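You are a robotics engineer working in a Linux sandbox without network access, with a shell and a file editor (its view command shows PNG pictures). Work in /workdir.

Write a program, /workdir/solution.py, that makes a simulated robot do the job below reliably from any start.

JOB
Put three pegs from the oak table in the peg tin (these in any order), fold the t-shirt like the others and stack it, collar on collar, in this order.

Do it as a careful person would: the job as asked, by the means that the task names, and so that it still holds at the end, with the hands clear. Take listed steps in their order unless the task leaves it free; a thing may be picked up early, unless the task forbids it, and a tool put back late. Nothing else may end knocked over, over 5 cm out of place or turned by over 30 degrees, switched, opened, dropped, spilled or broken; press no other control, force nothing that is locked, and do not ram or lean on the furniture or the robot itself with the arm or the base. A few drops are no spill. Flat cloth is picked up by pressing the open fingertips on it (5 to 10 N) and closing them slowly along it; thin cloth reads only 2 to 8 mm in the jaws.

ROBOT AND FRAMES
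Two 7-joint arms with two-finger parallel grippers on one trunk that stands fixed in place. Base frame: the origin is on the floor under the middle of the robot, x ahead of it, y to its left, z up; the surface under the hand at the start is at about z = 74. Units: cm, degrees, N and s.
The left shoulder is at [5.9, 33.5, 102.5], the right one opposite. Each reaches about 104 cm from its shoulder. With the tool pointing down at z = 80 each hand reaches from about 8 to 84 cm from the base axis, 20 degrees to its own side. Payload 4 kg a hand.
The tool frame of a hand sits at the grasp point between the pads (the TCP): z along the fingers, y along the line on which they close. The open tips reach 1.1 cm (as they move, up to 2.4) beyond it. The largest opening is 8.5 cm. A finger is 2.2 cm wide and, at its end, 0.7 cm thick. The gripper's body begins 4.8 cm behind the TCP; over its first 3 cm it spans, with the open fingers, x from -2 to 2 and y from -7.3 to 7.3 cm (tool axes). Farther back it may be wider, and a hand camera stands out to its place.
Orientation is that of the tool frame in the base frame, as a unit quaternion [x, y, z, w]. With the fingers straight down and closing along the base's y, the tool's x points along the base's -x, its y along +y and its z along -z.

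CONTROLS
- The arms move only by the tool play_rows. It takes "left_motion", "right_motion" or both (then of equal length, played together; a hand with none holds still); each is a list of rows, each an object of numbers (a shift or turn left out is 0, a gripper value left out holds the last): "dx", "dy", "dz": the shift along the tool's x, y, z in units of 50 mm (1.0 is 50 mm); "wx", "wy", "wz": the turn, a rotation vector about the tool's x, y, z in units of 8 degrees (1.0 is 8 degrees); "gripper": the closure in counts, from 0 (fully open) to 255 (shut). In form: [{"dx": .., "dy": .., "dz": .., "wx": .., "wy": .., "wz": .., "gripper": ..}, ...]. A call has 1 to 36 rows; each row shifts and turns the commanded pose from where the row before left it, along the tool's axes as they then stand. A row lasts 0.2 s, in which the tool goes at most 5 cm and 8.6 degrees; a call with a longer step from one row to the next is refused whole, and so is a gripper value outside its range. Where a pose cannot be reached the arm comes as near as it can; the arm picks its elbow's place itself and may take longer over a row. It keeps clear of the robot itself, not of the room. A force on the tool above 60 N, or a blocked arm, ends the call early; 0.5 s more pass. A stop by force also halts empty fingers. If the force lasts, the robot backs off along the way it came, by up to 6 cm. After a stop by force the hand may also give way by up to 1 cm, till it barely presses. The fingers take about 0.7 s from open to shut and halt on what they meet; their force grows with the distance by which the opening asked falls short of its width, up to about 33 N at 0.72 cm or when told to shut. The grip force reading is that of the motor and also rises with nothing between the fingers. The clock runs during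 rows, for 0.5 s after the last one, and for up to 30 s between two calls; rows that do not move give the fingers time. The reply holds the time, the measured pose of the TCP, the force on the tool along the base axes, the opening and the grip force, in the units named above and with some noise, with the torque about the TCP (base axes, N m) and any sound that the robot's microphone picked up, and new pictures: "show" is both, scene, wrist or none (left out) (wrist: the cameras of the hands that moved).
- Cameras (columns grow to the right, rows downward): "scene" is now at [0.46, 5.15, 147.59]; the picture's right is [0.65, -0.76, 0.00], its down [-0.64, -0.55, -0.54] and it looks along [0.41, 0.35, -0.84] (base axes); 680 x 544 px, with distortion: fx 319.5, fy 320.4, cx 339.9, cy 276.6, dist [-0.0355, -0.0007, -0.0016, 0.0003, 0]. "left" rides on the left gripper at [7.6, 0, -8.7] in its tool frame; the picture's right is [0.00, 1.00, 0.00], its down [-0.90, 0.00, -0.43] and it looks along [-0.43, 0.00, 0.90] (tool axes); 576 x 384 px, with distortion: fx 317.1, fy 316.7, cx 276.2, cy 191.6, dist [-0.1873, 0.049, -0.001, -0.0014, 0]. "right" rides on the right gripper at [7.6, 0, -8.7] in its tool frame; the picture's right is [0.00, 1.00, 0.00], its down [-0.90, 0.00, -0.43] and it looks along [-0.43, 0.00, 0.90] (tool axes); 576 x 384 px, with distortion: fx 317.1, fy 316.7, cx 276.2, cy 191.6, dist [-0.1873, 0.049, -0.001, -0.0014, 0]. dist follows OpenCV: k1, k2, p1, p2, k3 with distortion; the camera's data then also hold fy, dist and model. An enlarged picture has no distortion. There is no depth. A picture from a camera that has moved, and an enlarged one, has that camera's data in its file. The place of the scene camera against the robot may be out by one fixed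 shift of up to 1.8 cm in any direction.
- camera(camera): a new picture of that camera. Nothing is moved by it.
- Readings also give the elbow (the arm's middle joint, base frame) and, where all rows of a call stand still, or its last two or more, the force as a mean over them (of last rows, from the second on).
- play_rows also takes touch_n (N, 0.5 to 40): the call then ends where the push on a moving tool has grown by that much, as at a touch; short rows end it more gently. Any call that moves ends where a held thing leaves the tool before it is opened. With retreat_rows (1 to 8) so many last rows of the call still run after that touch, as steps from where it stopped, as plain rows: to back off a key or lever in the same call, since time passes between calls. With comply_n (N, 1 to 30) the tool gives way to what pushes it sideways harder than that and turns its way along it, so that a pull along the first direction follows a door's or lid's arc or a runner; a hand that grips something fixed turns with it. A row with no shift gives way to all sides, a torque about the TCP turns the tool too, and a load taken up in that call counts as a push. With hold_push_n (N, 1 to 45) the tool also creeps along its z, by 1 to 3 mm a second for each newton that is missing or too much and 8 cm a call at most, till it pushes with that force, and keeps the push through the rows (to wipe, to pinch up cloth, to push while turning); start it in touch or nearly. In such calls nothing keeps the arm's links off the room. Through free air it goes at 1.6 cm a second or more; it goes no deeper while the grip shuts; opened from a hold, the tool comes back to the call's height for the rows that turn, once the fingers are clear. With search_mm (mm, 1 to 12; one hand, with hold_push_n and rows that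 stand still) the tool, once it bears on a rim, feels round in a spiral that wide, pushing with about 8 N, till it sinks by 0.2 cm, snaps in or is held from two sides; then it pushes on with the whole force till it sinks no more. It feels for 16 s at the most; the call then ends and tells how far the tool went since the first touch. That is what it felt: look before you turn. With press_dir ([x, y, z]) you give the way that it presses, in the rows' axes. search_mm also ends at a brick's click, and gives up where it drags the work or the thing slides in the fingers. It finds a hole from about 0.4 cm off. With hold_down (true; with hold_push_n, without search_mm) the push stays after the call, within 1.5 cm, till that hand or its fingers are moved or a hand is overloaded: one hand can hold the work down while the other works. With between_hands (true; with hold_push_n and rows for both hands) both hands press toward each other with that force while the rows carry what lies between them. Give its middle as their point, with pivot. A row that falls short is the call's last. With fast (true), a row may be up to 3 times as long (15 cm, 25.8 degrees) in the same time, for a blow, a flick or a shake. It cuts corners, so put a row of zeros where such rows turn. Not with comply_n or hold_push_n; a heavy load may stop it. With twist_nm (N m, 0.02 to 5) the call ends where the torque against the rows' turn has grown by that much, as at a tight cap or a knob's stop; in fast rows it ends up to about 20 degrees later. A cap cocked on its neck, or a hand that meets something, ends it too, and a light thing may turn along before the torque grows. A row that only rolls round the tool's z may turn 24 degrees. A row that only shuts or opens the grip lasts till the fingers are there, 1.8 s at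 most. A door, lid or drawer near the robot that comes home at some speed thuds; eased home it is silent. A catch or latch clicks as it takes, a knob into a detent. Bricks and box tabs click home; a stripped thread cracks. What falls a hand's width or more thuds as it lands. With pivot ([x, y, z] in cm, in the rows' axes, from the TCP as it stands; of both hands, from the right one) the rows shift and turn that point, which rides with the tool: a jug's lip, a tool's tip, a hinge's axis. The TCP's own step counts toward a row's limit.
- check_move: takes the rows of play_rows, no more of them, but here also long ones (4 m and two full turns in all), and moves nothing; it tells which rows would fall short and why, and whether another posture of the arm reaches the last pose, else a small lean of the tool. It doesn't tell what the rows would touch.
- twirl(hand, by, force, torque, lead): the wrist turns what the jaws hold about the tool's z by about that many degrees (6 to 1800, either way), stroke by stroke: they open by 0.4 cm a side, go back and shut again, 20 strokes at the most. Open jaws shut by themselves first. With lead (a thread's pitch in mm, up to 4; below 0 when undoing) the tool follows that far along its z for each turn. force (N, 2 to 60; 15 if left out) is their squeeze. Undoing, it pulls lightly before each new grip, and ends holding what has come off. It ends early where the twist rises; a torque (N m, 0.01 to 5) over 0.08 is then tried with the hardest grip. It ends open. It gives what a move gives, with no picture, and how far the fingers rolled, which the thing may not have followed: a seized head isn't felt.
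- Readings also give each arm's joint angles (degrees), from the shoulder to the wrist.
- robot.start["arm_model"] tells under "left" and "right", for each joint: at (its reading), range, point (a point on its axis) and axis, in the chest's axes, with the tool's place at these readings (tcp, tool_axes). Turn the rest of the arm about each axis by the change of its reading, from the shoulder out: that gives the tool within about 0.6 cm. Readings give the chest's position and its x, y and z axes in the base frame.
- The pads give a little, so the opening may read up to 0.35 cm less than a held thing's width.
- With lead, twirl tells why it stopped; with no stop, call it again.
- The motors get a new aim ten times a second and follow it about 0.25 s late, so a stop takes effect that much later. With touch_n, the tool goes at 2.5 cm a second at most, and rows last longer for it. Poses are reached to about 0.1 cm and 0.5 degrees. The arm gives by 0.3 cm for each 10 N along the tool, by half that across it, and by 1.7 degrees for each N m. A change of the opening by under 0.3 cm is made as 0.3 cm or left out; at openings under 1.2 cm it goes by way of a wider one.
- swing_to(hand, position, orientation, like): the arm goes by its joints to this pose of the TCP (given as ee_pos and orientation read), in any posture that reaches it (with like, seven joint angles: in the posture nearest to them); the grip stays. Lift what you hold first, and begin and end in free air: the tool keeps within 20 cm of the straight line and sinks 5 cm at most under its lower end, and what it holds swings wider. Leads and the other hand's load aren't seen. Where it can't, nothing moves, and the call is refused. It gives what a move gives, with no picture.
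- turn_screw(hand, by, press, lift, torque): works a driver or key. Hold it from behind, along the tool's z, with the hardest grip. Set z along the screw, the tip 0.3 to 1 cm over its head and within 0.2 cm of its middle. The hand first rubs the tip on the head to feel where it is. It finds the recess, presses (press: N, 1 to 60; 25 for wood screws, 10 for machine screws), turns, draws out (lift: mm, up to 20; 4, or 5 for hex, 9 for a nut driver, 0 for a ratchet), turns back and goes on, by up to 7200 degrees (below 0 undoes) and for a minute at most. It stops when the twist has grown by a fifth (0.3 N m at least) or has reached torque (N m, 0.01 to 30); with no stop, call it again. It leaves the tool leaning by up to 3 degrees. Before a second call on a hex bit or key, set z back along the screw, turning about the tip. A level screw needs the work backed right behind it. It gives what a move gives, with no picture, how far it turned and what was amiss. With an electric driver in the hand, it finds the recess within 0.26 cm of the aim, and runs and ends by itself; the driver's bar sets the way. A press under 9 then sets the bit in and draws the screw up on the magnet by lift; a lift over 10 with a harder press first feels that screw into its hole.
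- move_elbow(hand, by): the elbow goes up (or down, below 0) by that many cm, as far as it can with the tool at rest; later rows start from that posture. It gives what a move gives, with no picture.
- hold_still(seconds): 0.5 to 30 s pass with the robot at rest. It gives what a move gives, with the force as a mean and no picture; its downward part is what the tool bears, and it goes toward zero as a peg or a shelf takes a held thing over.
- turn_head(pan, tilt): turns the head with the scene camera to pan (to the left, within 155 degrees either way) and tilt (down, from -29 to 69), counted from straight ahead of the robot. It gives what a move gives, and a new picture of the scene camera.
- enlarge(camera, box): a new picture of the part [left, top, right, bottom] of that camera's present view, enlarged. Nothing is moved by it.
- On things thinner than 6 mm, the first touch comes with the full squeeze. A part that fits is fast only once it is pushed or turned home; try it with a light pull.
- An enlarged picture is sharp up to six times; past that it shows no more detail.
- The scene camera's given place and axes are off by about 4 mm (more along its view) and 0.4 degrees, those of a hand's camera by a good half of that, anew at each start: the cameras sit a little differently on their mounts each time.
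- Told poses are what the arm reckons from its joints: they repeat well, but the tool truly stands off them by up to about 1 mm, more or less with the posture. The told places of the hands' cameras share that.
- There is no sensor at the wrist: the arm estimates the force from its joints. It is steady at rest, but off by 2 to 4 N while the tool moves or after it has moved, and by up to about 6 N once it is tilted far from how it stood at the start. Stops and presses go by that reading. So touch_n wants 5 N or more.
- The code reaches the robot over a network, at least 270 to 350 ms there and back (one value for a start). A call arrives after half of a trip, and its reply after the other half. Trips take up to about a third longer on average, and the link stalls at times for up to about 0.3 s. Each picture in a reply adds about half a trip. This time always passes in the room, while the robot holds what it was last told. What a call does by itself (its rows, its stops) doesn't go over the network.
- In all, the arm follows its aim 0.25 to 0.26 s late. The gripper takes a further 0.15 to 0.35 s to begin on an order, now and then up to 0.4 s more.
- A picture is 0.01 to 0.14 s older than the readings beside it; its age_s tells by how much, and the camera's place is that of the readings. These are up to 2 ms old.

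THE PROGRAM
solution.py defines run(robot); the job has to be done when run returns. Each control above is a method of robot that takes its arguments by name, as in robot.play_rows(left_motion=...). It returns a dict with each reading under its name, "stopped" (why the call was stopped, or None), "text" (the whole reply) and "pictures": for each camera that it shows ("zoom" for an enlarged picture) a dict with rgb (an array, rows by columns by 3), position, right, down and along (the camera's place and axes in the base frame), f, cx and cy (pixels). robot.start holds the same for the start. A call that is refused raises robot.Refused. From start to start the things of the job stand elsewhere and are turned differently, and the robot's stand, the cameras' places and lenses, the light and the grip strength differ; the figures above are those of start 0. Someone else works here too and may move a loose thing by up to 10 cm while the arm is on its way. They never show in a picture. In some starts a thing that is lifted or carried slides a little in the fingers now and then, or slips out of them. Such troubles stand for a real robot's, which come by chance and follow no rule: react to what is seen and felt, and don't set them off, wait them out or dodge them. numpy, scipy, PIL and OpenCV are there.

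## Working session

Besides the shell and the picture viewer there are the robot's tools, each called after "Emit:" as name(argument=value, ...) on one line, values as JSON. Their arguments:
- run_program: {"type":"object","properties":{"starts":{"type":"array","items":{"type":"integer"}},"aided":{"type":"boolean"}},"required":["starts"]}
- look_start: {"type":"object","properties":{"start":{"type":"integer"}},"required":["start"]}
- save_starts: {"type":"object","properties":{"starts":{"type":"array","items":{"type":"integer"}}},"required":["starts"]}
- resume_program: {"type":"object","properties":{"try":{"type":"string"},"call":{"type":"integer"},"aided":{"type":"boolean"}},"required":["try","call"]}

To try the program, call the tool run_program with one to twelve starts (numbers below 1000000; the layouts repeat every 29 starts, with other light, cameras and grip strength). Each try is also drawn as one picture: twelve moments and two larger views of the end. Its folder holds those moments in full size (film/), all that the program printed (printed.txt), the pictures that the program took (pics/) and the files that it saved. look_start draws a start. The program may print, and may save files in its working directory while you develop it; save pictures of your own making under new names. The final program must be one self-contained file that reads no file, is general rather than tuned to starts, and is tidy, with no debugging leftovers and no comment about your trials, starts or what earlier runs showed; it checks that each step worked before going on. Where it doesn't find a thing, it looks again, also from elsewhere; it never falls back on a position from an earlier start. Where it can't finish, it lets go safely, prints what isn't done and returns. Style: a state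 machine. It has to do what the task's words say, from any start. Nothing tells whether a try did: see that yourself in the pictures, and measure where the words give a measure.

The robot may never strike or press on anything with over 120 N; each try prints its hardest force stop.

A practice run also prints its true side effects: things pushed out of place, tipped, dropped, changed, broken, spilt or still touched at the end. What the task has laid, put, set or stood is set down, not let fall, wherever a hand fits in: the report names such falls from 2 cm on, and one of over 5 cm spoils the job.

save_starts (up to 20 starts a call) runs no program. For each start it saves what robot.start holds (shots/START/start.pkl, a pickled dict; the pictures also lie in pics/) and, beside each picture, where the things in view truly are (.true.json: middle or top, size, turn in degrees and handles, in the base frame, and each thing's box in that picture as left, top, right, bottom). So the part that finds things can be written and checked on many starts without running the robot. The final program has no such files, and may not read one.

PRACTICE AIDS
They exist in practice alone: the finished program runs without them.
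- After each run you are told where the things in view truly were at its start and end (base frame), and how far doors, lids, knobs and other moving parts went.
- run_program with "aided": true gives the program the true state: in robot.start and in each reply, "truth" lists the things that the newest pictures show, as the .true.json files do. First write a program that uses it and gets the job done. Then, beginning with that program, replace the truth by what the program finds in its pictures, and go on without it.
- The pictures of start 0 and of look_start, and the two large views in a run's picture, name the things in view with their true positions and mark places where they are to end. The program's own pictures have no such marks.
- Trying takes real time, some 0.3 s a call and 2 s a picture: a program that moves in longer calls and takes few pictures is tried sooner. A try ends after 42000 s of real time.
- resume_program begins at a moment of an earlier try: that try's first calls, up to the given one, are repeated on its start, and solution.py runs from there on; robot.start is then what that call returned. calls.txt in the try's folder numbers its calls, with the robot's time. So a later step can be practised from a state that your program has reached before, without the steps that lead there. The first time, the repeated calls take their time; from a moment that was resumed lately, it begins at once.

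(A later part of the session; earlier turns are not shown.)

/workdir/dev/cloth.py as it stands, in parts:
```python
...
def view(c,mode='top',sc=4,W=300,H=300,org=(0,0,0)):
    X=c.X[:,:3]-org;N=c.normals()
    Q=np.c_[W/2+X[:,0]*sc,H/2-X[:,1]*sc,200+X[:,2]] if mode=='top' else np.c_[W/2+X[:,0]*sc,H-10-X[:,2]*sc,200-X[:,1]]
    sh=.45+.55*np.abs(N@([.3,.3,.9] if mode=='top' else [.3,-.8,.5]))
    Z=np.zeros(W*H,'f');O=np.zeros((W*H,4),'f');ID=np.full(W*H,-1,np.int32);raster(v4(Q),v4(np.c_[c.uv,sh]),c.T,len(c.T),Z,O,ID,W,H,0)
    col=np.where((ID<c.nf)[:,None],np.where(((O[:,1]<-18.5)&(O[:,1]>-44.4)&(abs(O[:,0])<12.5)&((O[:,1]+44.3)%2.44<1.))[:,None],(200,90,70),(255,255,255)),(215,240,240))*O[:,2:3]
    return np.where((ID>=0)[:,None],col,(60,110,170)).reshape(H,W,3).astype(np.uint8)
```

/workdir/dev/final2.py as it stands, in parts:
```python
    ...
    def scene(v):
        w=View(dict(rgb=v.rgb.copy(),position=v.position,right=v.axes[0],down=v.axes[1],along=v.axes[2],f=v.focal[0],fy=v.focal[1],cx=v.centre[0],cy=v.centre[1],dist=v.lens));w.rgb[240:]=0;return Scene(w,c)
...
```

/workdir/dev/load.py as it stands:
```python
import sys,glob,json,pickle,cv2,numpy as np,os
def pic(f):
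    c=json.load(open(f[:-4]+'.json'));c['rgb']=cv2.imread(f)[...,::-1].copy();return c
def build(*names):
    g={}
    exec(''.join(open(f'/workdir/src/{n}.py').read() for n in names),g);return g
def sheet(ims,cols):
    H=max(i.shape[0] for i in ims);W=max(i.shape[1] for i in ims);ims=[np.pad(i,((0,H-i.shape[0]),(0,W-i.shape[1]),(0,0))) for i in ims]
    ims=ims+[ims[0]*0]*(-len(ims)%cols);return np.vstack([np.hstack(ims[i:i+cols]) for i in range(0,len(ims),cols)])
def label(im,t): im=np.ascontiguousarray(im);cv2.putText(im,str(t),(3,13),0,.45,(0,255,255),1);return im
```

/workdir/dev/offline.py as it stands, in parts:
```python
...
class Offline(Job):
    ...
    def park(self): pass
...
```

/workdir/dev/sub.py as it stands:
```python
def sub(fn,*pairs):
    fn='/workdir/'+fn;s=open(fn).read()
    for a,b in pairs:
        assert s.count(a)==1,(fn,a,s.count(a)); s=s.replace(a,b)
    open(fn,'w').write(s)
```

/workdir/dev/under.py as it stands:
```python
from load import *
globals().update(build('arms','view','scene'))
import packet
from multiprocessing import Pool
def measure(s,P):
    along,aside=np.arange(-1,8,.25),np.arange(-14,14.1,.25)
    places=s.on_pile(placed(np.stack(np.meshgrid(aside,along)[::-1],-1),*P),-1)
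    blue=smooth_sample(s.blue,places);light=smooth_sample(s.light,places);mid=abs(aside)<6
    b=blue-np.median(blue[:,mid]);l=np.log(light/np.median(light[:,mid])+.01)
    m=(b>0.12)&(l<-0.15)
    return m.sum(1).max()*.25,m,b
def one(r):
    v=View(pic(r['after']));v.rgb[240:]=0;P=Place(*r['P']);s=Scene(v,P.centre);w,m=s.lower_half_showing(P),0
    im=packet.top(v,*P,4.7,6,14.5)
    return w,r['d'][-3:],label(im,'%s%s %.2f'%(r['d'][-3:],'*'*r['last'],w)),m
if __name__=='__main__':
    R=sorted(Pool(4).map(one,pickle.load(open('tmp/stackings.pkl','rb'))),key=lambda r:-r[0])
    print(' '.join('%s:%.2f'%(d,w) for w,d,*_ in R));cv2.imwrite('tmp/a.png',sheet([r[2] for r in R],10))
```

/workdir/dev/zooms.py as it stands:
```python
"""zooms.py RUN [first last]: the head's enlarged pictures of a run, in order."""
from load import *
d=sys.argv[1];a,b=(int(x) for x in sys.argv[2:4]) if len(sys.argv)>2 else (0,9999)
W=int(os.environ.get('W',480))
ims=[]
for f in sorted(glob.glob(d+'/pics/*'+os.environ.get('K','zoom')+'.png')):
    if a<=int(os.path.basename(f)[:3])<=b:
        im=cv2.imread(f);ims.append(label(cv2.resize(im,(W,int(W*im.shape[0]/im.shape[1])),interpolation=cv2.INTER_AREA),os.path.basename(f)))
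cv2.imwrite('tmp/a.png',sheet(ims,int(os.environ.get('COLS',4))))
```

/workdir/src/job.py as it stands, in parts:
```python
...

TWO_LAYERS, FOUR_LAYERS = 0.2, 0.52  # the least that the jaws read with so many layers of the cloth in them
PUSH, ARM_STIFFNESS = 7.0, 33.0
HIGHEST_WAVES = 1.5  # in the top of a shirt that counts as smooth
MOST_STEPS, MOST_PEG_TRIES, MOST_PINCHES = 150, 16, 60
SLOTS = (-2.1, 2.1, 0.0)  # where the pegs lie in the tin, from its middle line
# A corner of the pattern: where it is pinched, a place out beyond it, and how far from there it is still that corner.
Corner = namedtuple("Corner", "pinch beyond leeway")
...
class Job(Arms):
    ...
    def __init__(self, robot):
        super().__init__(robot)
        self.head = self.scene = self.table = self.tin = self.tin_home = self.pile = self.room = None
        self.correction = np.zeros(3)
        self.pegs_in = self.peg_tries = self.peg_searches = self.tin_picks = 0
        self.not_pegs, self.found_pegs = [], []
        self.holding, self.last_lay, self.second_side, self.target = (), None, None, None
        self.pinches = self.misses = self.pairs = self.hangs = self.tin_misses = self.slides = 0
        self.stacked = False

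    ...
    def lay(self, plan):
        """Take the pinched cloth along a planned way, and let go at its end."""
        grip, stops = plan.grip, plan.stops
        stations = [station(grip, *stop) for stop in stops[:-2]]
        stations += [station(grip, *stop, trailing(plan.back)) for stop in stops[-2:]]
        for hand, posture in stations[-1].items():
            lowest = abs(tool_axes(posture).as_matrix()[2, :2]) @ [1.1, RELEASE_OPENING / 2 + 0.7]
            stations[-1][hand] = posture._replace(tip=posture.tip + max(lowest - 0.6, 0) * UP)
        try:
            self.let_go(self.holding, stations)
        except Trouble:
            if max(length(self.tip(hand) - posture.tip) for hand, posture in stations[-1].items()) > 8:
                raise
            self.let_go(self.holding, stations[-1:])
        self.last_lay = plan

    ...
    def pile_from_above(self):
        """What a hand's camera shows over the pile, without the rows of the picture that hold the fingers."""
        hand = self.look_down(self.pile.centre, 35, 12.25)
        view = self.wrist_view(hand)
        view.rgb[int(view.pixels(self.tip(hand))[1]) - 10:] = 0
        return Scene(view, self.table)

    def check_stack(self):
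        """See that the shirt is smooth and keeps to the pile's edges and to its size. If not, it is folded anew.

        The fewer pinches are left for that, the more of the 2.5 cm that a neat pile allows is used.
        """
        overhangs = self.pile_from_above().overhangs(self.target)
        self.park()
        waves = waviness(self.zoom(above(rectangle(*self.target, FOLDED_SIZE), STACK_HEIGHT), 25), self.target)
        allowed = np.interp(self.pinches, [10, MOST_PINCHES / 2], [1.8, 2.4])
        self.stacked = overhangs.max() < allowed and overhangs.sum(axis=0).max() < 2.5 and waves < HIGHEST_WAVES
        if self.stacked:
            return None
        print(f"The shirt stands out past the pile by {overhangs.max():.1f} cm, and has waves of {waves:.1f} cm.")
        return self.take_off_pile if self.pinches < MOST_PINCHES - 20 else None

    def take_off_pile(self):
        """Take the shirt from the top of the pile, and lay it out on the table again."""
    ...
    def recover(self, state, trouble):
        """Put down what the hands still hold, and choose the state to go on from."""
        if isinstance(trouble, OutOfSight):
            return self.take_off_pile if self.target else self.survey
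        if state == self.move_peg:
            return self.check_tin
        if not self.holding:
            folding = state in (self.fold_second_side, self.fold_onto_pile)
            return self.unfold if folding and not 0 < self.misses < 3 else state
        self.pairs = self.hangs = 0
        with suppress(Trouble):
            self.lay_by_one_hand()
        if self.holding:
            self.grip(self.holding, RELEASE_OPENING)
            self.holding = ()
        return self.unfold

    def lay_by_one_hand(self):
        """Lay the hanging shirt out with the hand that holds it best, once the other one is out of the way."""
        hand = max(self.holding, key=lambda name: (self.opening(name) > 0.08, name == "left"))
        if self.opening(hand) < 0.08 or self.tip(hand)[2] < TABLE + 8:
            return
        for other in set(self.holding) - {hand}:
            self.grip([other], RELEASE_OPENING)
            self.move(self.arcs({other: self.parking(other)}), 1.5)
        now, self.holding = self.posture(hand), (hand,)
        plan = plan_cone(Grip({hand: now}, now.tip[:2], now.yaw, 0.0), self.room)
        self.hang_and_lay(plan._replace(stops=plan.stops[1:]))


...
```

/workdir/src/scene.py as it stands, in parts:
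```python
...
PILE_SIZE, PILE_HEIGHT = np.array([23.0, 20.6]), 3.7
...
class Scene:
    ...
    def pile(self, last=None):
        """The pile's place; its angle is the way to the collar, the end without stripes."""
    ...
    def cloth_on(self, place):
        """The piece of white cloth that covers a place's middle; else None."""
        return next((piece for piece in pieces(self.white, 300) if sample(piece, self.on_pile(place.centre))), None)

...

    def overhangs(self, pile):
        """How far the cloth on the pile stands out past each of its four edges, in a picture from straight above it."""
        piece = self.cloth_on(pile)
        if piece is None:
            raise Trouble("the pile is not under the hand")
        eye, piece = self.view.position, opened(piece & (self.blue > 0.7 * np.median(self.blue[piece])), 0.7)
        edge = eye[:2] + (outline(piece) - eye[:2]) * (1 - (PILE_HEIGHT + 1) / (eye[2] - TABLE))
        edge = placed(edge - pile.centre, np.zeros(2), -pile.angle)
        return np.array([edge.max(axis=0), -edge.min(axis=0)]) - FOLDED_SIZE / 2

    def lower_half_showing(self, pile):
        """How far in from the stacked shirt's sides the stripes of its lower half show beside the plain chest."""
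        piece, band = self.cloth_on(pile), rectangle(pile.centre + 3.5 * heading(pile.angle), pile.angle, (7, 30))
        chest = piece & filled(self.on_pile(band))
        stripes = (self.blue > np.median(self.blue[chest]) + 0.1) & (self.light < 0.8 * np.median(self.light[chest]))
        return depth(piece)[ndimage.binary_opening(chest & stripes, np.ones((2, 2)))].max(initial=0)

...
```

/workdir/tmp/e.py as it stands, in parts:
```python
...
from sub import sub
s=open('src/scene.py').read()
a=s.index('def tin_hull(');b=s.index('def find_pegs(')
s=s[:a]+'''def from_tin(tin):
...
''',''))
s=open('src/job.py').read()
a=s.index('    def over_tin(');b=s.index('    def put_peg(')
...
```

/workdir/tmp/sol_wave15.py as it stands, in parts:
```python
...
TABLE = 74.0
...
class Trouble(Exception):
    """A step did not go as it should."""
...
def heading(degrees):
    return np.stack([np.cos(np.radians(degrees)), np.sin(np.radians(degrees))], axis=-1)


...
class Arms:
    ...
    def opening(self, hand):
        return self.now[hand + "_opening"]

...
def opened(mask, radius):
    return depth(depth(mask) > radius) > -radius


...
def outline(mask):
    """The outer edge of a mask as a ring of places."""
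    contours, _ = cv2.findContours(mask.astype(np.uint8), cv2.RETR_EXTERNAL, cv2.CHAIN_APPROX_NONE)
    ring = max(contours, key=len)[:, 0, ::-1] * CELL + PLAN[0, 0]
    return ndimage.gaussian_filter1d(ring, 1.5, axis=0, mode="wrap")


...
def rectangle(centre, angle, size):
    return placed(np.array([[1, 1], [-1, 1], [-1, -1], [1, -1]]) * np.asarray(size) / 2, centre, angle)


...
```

View /workdir/tmp/a.png

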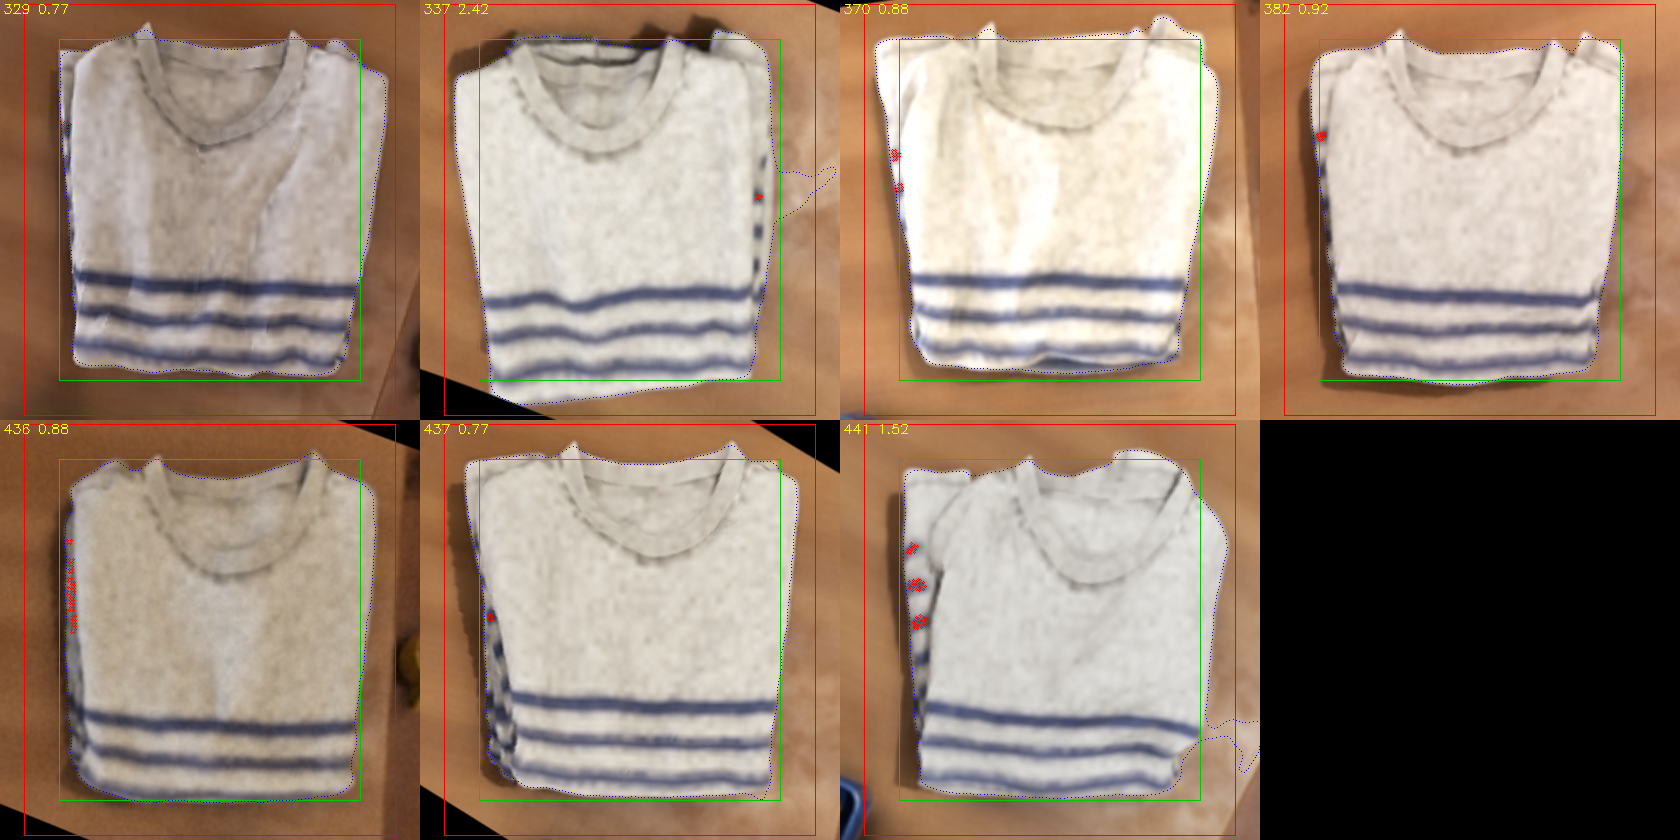

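```bash
cd /workdir; cat > tmp/e1.py <<'EOF'
import sys; sys.path.insert(0,'dev')
from sub import sub
sub('src/scene.py',
('''    def overhangs(self, pile):
        """How far the cloth on the pile stands out past each of its four edges, in a picture from straight above it."""
        piece = self.cloth_on(pile)
        if piece is None:
            raise Trouble("the pile is not under the hand")
        eye, piece = self.view.position, opened(piece & (self.blue > 0.7 * np.median(self.blue[piece])), 0.7)
        edge = eye[:2] + (outline(piece) - eye[:2]) * (1 - (PILE_HEIGHT + 1) / (eye[2] - TABLE))
''','''    def stack_mask(self, pile):
        """The cloth on the pile, without the table's shine beside it, in a picture from straight above it."""
        piece = self.cloth_on(pile)
        if piece is None:
            raise Trouble("the pile is not under the hand")
        return opened(piece & (self.blue > 0.7 * np.median(self.blue[piece])), 0.7)

    def overhangs(self, pile):
        """How far the cloth on the pile stands out past each of its four edges."""
        eye = self.view.position
        edge = eye[:2] + (outline(self.stack_mask(pile)) - eye[:2]) * (1 - (PILE_HEIGHT + 1) / (eye[2] - TABLE))
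'''),
('''        piece, band = self.cloth_on(pile), rectangle(pile.centre + 3.5 * heading(pile.angle), pile.angle, (7, 30))''',
 '''        piece, band = self.stack_mask(pile), rectangle(pile.centre + 3.5 * heading(pile.angle), pile.angle, (7, 30))'''))
EOF
python3 tmp/e1.py; python3 dev/under.py | cut -c1-200; cat runs/032_start441/printed.txt; echo; cat runs/032_start437/printed.txt; echo; cat runs/031_start379/printed.txt
```

```text
441:1.52 337:1.22 370:0.88 382:0.88 436:0.88 329:0.77 437:0.67 319:0.00 322:0.00 323:0.00 325:0.00 326:0.00 327:0.00 330:0.00 331:0.00 333:0.00 341:0.00 342:0.00 320:0.00 321:0.00 321:0.00 324:0.00 33
fold_second_side: the first side fold is not straight, or the rest is not flat
The shirt stands out past the pile by 2.2 cm, and has waves of 0.6 cm.
unfold: a pinch took too little cloth
unfold: a pinch took too little cloth
The shirt stands out past the pile by 2.3 cm, and has waves of 0.9 cm.
fold_second_side: the first side fold is not straight, or the rest is not flat

unfold: stopped in row 4 (left hand): the held thing left the tool; the commanded pose is now the measured one
fold_second_side: the first side fold is not straight, or the rest is not flat
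The shirt stands out past the pile by 1.3 cm, and has waves of 1.5 cm.
fold_second_side: the first side fold is not straight, or the rest is not flat
fold_second_side: the first side fold is not straight, or the rest is not flat
fold_second_side: the first side fold is not straight, or the rest is not flat
The shirt stands out past the pile by 2.3 cm, and has waves of 1.8 cm.
Not done: the t-shirt is not folded neatly on the pile.

The shirt stands out past the pile by 1.8 cm.
fold_second_side: the first side fold is not straight, or the rest is not flat
fold_second_side: the first side fold is not straight, or the rest is not flat
fold_second_side: the first side fold is not straight, or the rest is not flat
fold_second_side: the first side fold is not straight, or the rest is not flat
```

```bash
cd /workdir; ls runs/032_start437/pics | wc -l; W=360 COLS=6 python3 dev/zooms.py runs/032_start437 8 200; cp tmp/a.png tmp/b.png;  W=360 COLS=6 python3 dev/zooms.py runs/031_start379 8 200; python3 -c "
import cv2
for f in 'ab':print(cv2.imread('tmp/%s.png'%f).shape)"
```

```text
142
(864, 2160, 3)
(864, 2160, 3)
```

View /workdir/tmp/b.png

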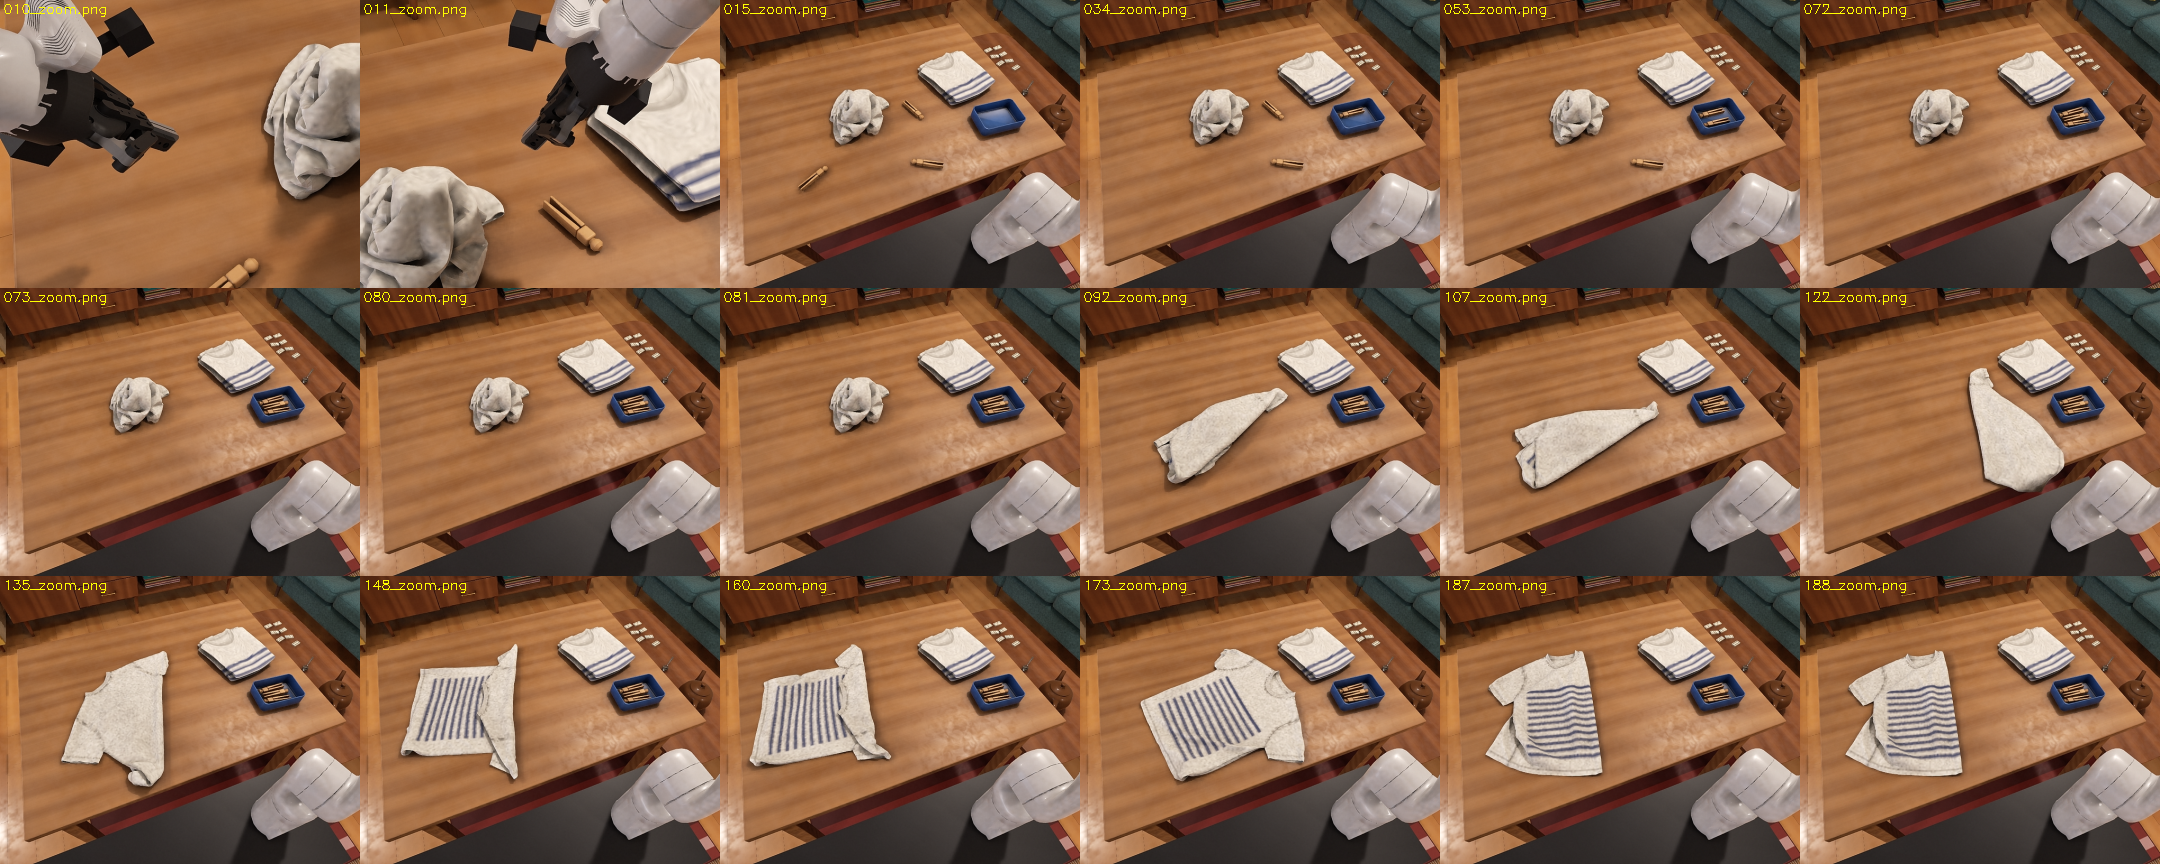

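```bash
cd /workdir; W=300 COLS=7 python3 dev/zooms.py runs/032_start437 189 2000; cp tmp/a.png tmp/b.png;  W=300 COLS=7 python3 dev/zooms.py runs/031_start379 80 2000; python3 -c "
import cv2
for f in 'ab':print(cv2.imread('tmp/%s.png'%f).shape)"
```

```text
(1440, 2100, 3)
(1440, 2100, 3)
```

View /workdir/tmp/b.png

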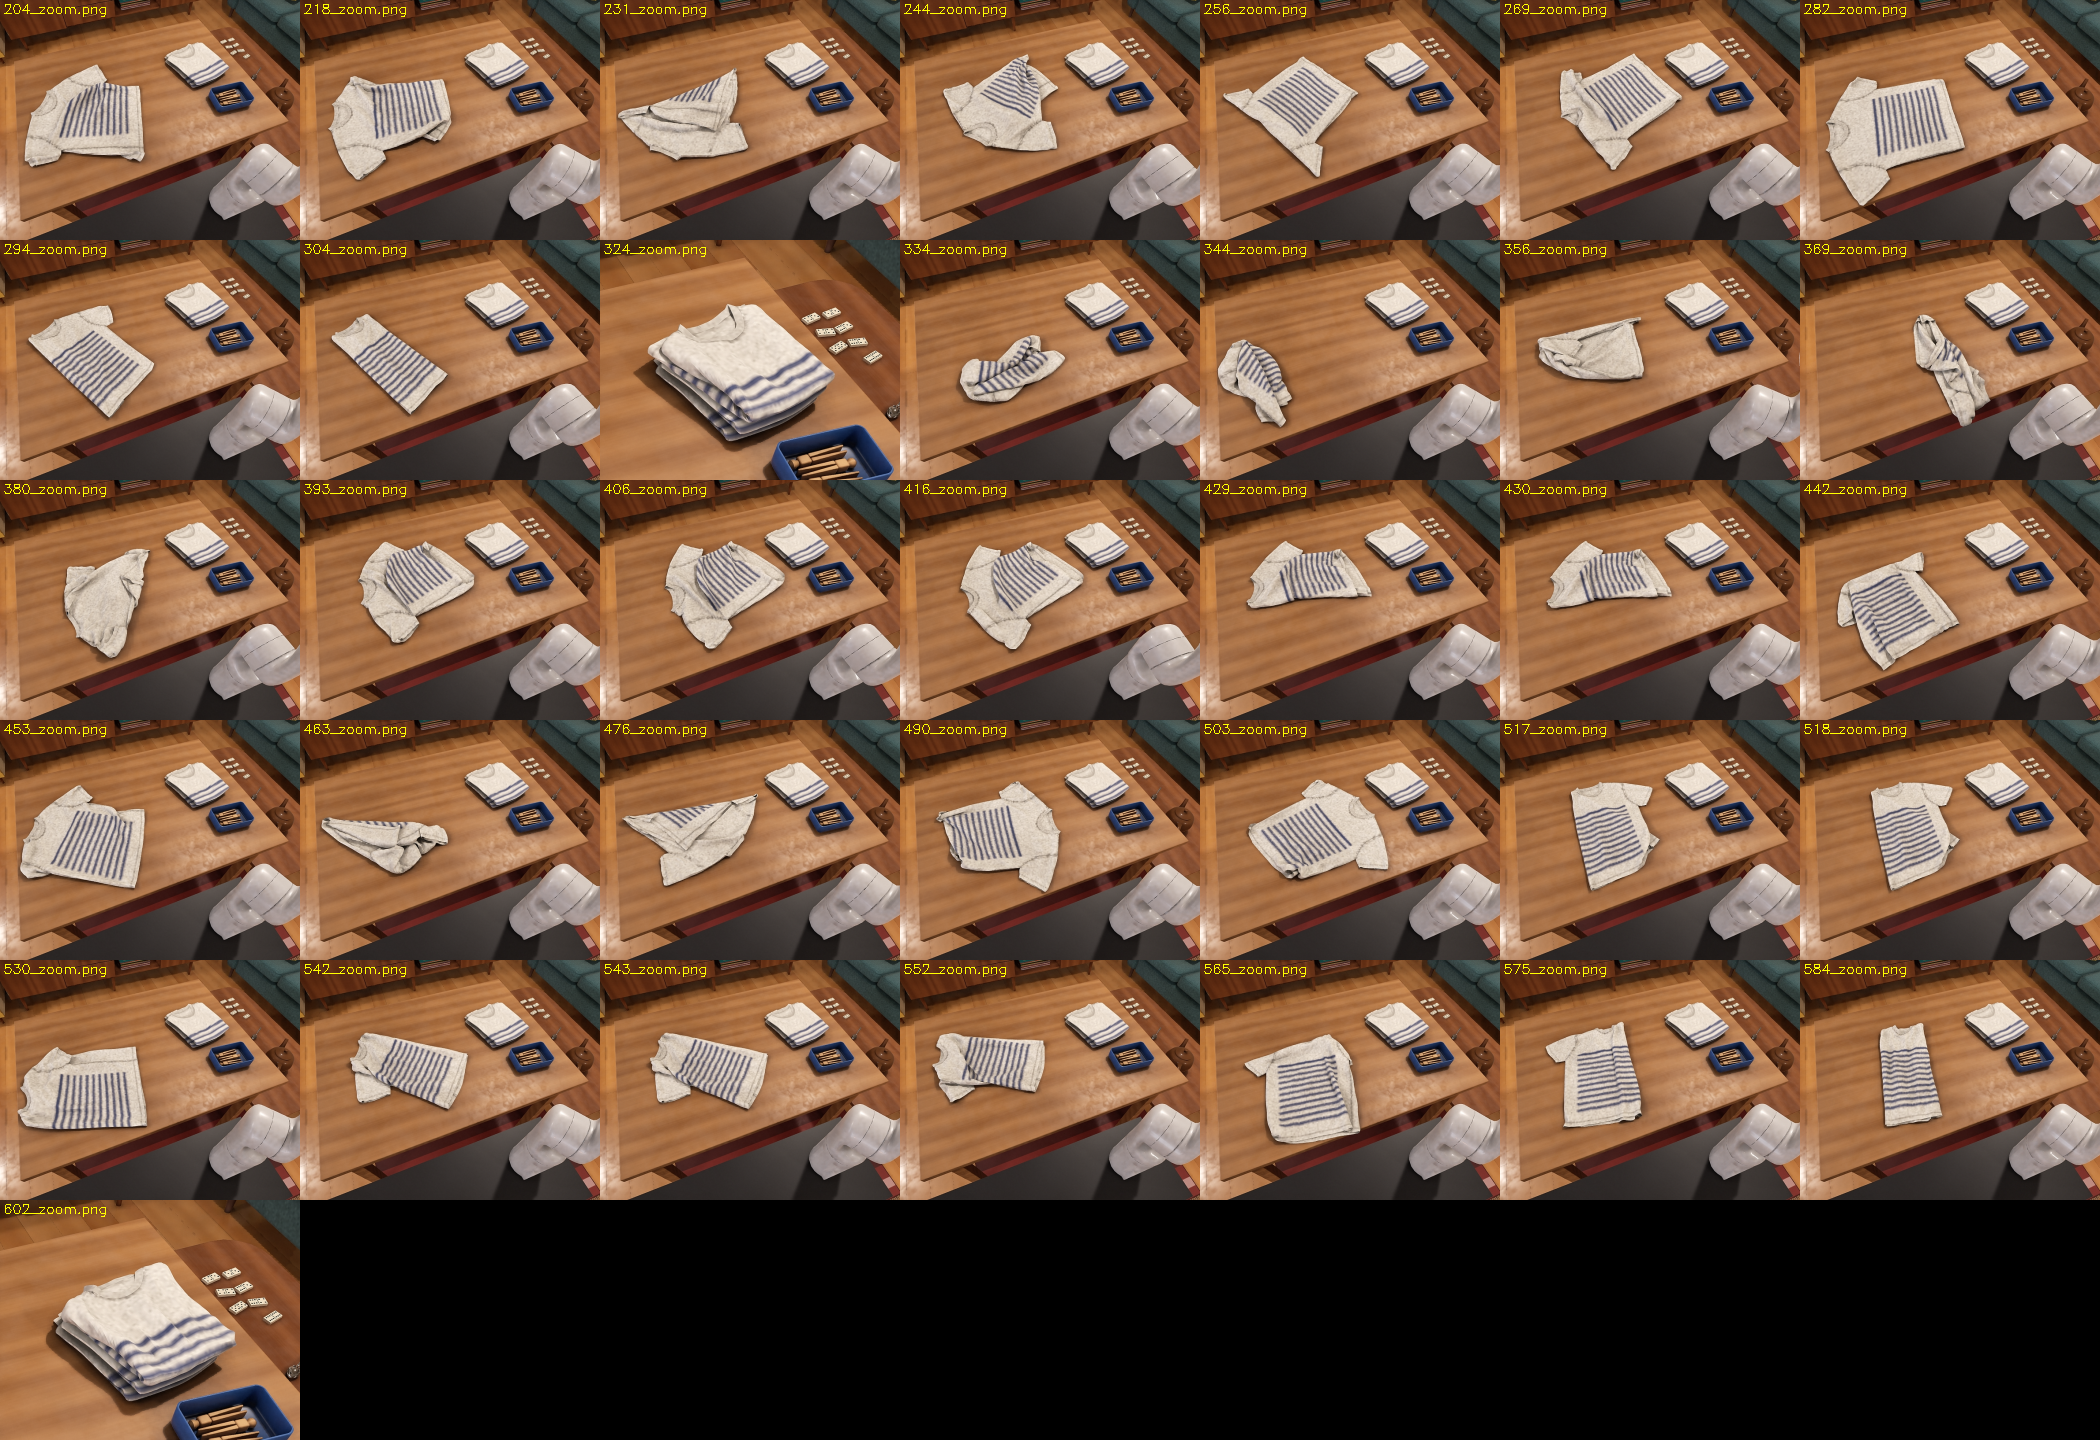

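```bash
cd /workdir; cat dev/trace.py; ls runs | tail -60 | tr '\n' ' '; echo; head -30 runs/032_start440/calls.txt | cut -c1-250; grep -l "open" runs/*/printed.txt | wc -l; cat dev/hangs.py
```

```text
# ---- development only: log every call
import time as _time, pickle as _pickle
_LOG=open('log.txt','w');_T0=_time.time();_N=[0]
def log(*a): print(*a,file=_LOG,flush=True)
_plain=Arms.call
def _traced(self,control,**k):
    r=_plain(self,control,**k);_N[0]+=1
    if any(p for p in r.get('pictures',{}).values()):
        _pickle.dump(dict(self.now,pictures=r['pictures'],job={a:(tuple(b) if isinstance(b,Place) else b) for a,b in vars(self).items() if a in('table','tin','pile','correction')}),open(f'st{_N[0]:03d}.pkl','wb'))
    n=len(k.get('left_motion',k.get('right_motion',[])))
    if 'left_ee_pos' in r and control not in('enlarge','camera'):
        log(f"#{_N[0]} {control}{n or ''} {[a for a in k if not a.endswith('motion')] if n else ''} t={r['t']} real={_time.time()-_T0:.0f}",*[f"{h[0]}:{self.tip(h).round(1).tolist()} ln{np.degrees(np.arccos(min(1,-self.axes(h).apply(UP)[2]))):.0f} j3={r[h+'_joint angles'][2]:.0f} F{r[h+'_contact_force']} o{r[h+'_opening']}" for h in HANDS if not n or h+'_motion' in k],(r['stopped'] or '')[:70])
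        ex=[l for l in r['text'].split('\n') if l and not l.startswith(('t:','left_','right_','chest','head','left joints','right joints','stopped in'))]
        if ex: log('    ',ex)
    else:
        log(f"#{_N[0]} {control}")
        for t in r.get('truth',[]) if control=='enlarge' and self.pegs_in==3 else []:
            if 'own_corners' in t: log('   TRUE',t['own_corners'],t['neck'],t.get('lies_open'),t.get('top_z'))
    return r
Arms.call=_traced
def _fmt(x):
    if isinstance(x,(np.ndarray,float,np.floating)): return np.round(np.asarray(x,float),1).tolist()
    if isinstance(x,Grip): return ('/'.join(h[0] for h in x.postures),_fmt(x.middle),_fmt(x.angle),_fmt(x.span),_fmt(total(x.postures)))
    if isinstance(x,Lay): return ('cost',_fmt(x.cost),'end',_fmt(x.stops[-1]),'back',_fmt(x.back))
    if isinstance(x,(tuple,list)): return [_fmt(a) for a in x]
    return getattr(x,'__name__',x if isinstance(x,(int,str,bool,type(None))) else '.')
def _watch(cls,name,before):
    f=getattr(cls,name)
    def g(self,*a,**k):
        if before: log(f'== {name}',*[_fmt(x) for x in a if isinstance(x,(Grip,Lay))])
        t=_time.process_time()
        try: r=f(self,*a,**k)
        except Trouble as e: log(f'!! {name}: {e}');raise
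        if not before: log(f'   {name}{_fmt([x for x in a if isinstance(x,int)]) if cls is Shirt else ""} ->',_fmt(r),f'{_time.process_time()-t:.1f}s')
        if name=='calibrate': log('   correction',_fmt(self.correction),'table',_fmt(self.table))
        if name in('check_stack','unfold','make_way','return_tin'): log('   tin',_fmt(self.tin),'pile',_fmt(self.pile))
        return r
    g.__name__=name;setattr(cls,name,g)
for _n in 'make_way return_tin slide_tin survey calibrate move_peg search_pegs unfold pinch lay hang_and_lay take_off_pile lay_by_end lay_by_pair lay_by_edge fold_first_side fold_second_side fold_onto_pile check_stack recover'.split():
    if hasattr(Job,_n): _watch(Job,_n,True)
for _n in 'match fold_line fit_top'.split(): _watch(Shirt,_n,False)
for _n in 'pile_below overhangs'.split(): _watch(Scene,_n,False)
_edges=Job.folded_edges
def _logged_edges(self,shirt):
    e=_edges(self,shirt);log('   widths',_fmt(length(e[0]-e[1])),'crooked',_fmt(straight(e[0])[2]),_fmt(straight(e.mean(axis=0))[2]));return e
Job.folded_edges=_logged_edges
_watch(Job,'visible_pegs',False)
MOST_PINCHES=34
_check=Job.check_stack
def check_stack(self):
    r=_check(self);log('STACKED',self.stacked)
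    return r
Job.check_stack=check_stack
_let_go=Job.let_go
def _split(self,hands,stations=()):
    if len(stations)==8:
        self.move(stations[:4]);self.zoom(np.array([self.tip(h)+[0,0,z] for h in HANDS for z in(0,-28)]),70);stations=stations[4:]
    _let_go(self,hands,stations)
Job.let_go=_split
028_start322 028_start323 028_start325 028_start326 028_start327 028_start329 028_start330 028_start331 028_start333 028_start341 028_start342 029_start320 029_start321 029_start324 029_start334 029_start336 029_start337 029_start339 029_start340 029_start343 029_start344 029_start346 029_start347 030_start328 030_start332 030_start335 030_start338 030_start345 030_start349 030_start353 030_start358 030_start366 030_start370 031_start377 031_start378 031_start379 031_start382 031_start383 031_start387 031_start392 031_start395 031_start399 031_start400 031_start405 031_start411 032_start435 032_start436 032_start437 032_start438 032_start439 032_start440 032_start441 032_start442 032_start443 032_start444 032_start445 032_start446 033_start440 034_start440 035_start440 
1 7.9 s swing_to
2 15.7 s swing_to
3 17.4 s turn_head
4 19.3 s turn_head
5 20.2 s enlarge
6 27.9 s play_rows
7 28.2 s enlarge
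8 28.7 s enlarge
9 30.6 s play_rows
10 34.6 s play_rows
11 34.9 s enlarge
12 42.3 s play_rows
13 42.6 s camera
14 47.3 s play_rows
15 49.1 s play_rows
16 50.8 s play_rows
17 53.6 s play_rows
18 53.9 s camera
19 55.3 s play_rows
20 58.7 s play_rows
21 60.9 s play_rows
22 62.2 s play_rows
23 63.7 s play_rows
24 68.5 s play_rows
25 68.8 s enlarge
26 76.0 s play_rows
27 76.4 s camera
28 81.6 s play_rows
29 83.4 s play_rows
30 85.2 s play_rows
5
"""hangs.py RUNS: replays the shirt's looks; how far inside the table's edge the hands are when the shirt hangs."""
from offline import *
from multiprocessing import Pool
n=lambda f:int(os.path.basename(f)[:3])
def looks(d):
    """The head pictures after which cloth was pinched."""
    C=[l.split()[-1] for l in open(d+'/calls.txt') if l[:1].isdigit()];Z=sorted(glob.glob(d+'/pics/*zoom.png'));out=[]
    idx=[i for i,c in enumerate(C) if c=='enlarge']
    if len(idx)!=len(Z): return []
    for i,z in zip(idx,Z):
        run=0
        while i+1+run<len(C) and C[i+1+run]=='play_rows': run+=1
        if run>=6: out.append(n(z))
    return out
def one(d):
    out=[]
    try:
        j=Offline(d);state=j.unfold
        for k in looks(d)[:int(os.environ.get('N',5))]:
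            before=len(j.plans);names=[]
            j.at(k)
            if j.pile is None: j.look()
            r=j.unfold()
            if len(j.plans)==before: break
            p=j.plans[-1];m,a,h=p.stops[2];e=np.array([m+w*p.grip.span/2*heading(a) for w in(1,-1)])
            kind='first' if r==j.fold_second_side else 'cone' if len(p.grip.postures)==1 else 'pair' if abs(h-41)<.01 else 'edge'
            out.append((d[-3:],k,kind,float(p.cost),float(sample(depth(j.scene.top),e).min()),p.stops[-1][0].round(),round(p.back)))
            if kind=='first': break
    except Exception as e: print(d,repr(e))
    return out
if __name__=='__main__':
    R=sum(Pool(4).map(one,sys.argv[1:]),[]);pickle.dump(R,open(os.environ.get('OUT','tmp/hangs.pkl'),'wb'))
    for kind in('cone','pair','edge','first'):
        X=np.array([r[3:5] for r in R if r[2]==kind]);print(kind,len(X),'cost',np.percentile(X[:,0],[10,50,90]).round(1),'edge',np.percentile(X[:,1],[0,10,25,50,75]).round(),'share <8: %.2f  <2: %.2f'%((X[:,1]<8).mean(),(X[:,1]<2).mean()))
```

```bash
cd /workdir; ls runs/*/log.txt | wc -l; python3 - <<'EOF'
import glob,re,numpy as np
V=[]
for f in glob.glob('runs/*/log.txt'):
    L=open(f).read().split('\n')
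    for i,l in enumerate(L):
        if l.startswith('== lay ') or l.startswith('== lay\t') or l=='== lay':
            p=next((x for x in L[i-1::-1] if x.startswith('#') and 'play_rows' in x),'')
            for o in re.findall(r' o(-?[\d.]+)',p): V.append((float(o),f,p[:14],'touch' in p))
V.sort();a=np.array([v[0] for v in V]);print(len(a),np.percentile(a,[0,.5,1,2,5,25,50,75,100]))
for v in V[:25]: print(v)
EOF
```

```text
116
819 [0.08   0.16   0.1718 0.21   0.24   0.33   0.39   0.46   3.04  ]
(0.08, 'runs/009_start20/log.txt', '#131 play_rows', False)
(0.12, 'runs/009_start17/log.txt', '#112 play_rows', False)
(0.13, 'runs/009_start16/log.txt', '#119 play_rows', False)
(0.15, 'runs/016_start52/log.txt', '#172 play_rows', True)
(0.16, 'runs/009_start16/log.txt', '#92 play_rows7', False)
(0.16, 'runs/009_start7/log.txt', '#92 play_rows7', False)
(0.16, 'runs/019_start139/log.txt', '#212 play_rows', True)
(0.17, 'runs/009_start13/log.txt', '#116 play_rows', False)
(0.17, 'runs/022_start181/log.txt', '#97 play_rows3', True)
(0.18, 'runs/009_start19/log.txt', '#117 play_rows', False)
(0.19, 'runs/016_start52/log.txt', '#89 play_rows1', False)
(0.2, 'runs/013_start29/log.txt', '#122 play_rows', False)
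(0.2, 'runs/019_start139/log.txt', '#125 play_rows', True)
(0.2, 'runs/022_start174/log.txt', '#325 play_rows', True)
(0.2, 'runs/022_start174/log.txt', '#396 play_rows', True)
(0.21, 'runs/009_start13/log.txt', '#109 play_rows', False)
(0.21, 'runs/009_start13/log.txt', '#116 play_rows', False)
(0.21, 'runs/009_start13/log.txt', '#75 play_rows7', False)
(0.21, 'runs/020_start168/log.txt', '#174 play_rows', True)
(0.21, 'runs/022_start200/log.txt', '#71 play_rows5', True)
(0.22, 'runs/009_start19/log.txt', '#76 play_rows7', False)
(0.22, 'runs/016_start39/log.txt', '#105 play_rows', True)
(0.23, 'runs/016_start52/log.txt', '#123 play_rows', False)
(0.24, 'runs/009_start13/log.txt', '#109 play_rows', False)
(0.24, 'runs/009_start17/log.txt', '#129 play_rows', False)
```

```bash
cd /workdir; grep -c "in sight" runs/*/printed.txt | grep -v ":0"; cat > tmp/e2.py <<'EOF'
import sys; sys.path.insert(0,'dev')
from sub import sub
sub('src/job.py',
('''TWO_LAYERS, FOUR_LAYERS = 0.2, 0.52  # the least that the jaws read with so many layers of the cloth in them
''','''ONE_LAYER, TWO_LAYERS, FOUR_LAYERS = 0.08, 0.2, 0.52  # the least that the jaws read with so much cloth in them
'''),
('''HIGHEST_WAVES = 1.5  # in the top of a shirt that counts as smooth
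MOST_STEPS, MOST_PEG_TRIES, MOST_PINCHES = 150, 16, 60
''','''HIGHEST_WAVES = 1.5  # in the top of a shirt that counts as smooth
MOST_SHOWING = 1.1  # of the lower half, beside the upper half of a shirt that counts as square
MOST_STEPS, MOST_PEG_TRIES, MOST_PINCHES, MOST_SEARCHES = 200, 16, 90, 4
'''),
('''self.hangs = self.tin_misses = self.slides = 0''','''self.hangs = self.tin_misses = self.slides = self.searches = 0'''),
('''        """Take the pinched cloth along a planned way, and let go at its end."""
''','''        """Take the pinched cloth along a planned way, and let go at its end."""
        if min(map(self.opening, self.holding)) < ONE_LAYER:
            raise Trouble("a hand has lost the cloth")
'''),
('''        """See that the shirt is smooth and keeps to the pile's edges and to its size. If not, it is folded anew.
''','''        """See that the shirt is smooth and square, and keeps to the pile's edges and size. If not, it is folded anew.
'''),
('''        overhangs = self.pile_from_above().overhangs(self.target)
        self.park()
''','''        top = self.pile_from_above()
        overhangs, showing = top.overhangs(self.target), top.lower_half_showing(self.target)
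        self.park()
'''),
('''        allowed = np.interp(self.pinches, [10, MOST_PINCHES / 2], [1.8, 2.4])
        self.stacked = overhangs.max() < allowed and overhangs.sum(axis=0).max() < 2.5 and waves < HIGHEST_WAVES
        if self.stacked:
            return None
        print(f"The shirt stands out past the pile by {overhangs.max():.1f} cm, and has waves of {waves:.1f} cm.")
''','''        allowed = np.interp(self.pinches, [10, MOST_PINCHES / 2], [1.8, 2.4])
        fitting = overhangs.max() < allowed and overhangs.sum(axis=0).max() < 2.5
        self.stacked = fitting and waves < HIGHEST_WAVES and showing < MOST_SHOWING
        if self.stacked:
            return None
        print(f"The shirt stands out past the pile by {overhangs.max():.1f} cm, has waves of {waves:.1f} cm",
              f"and shows {showing:.1f} cm of its lower half.")
'''),
('''        if isinstance(trouble, OutOfSight):
            return self.take_off_pile if self.target else self.survey
''','''        if isinstance(trouble, OutOfSight):
            self.searches += 1
            if self.searches > MOST_SEARCHES:
                return None
            return self.take_off_pile if self.target else self.survey
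'''),
('''(self.opening(name) > 0.08, name == "left"))
        if self.opening(hand) < 0.08 or''','''(self.opening(name) >= ONE_LAYER, name == "left"))
        if self.opening(hand) < ONE_LAYER or'''))
EOF
python3 tmp/e2.py; cat dev/offline.py; awk 'length>120' src/*.py
```

```text
runs/013_start41/printed.txt:7
runs/032_start440/printed.txt:24
"""Replays a run's head pictures through the shirt states, recording the plans instead of moving."""
from load import *
globals().update(build('arms','view','scene','shirt','plan','job'))
class Offline(Job):
    def __init__(self,d,g=None):
        class R: start={}
        Job.__init__(self,R);self.d=d;self.plans=[];self.pegs_in=3
        self.head=pic(sorted(glob.glob(d+'/pics/*scene.png'))[2]);self.table=find_table(View(self.head))
    def park(self): pass
    def zoom(self,*a): return View(pic(self.file),self.correction)
    def pinch(self,grip,*a,**k): self.pinches+=1;self.misses,self.last_lay=0,None
    def hang_and_lay(self,plan,taut=0.): self.plans.append(plan);self.last_lay=plan
    def lay(self,plan): self.plans.append(plan);self.last_lay=plan
    def at(self,n):
        self.file=f'{self.d}/pics/{n:03d}_zoom.png';return self
def draw(j,plan=None,cloth=None):
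    im=np.ascontiguousarray(j.scene.plan[...,::-1].astype('u1'));P=lambda p:tuple(int(x) for x in np.rint((np.asarray(p)[:2]-PLAN[0,0])/CELL)[::-1])
    cv2.polylines(im,[np.array([P(p) for p in rectangle(j.table,0.,TABLE_SIZE)])],True,(0,255,0))
    if plan:
        for m,a,h in plan.stops:
            e=[m+w*plan.grip.span/2*heading(a) for w in(1,-1)];cv2.line(im,P(e[0]),P(e[1]),(0,0,255) if h>12 else (255,0,0),1);cv2.circle(im,P(e[0]),3,(0,255,255))
        if cloth is not None:
            for p in laid(*plan.stops[-1][:2],plan.back,cloth): cv2.circle(im,P(p),1,(255,0,255))
    return im[::-1,::-1].copy()
```

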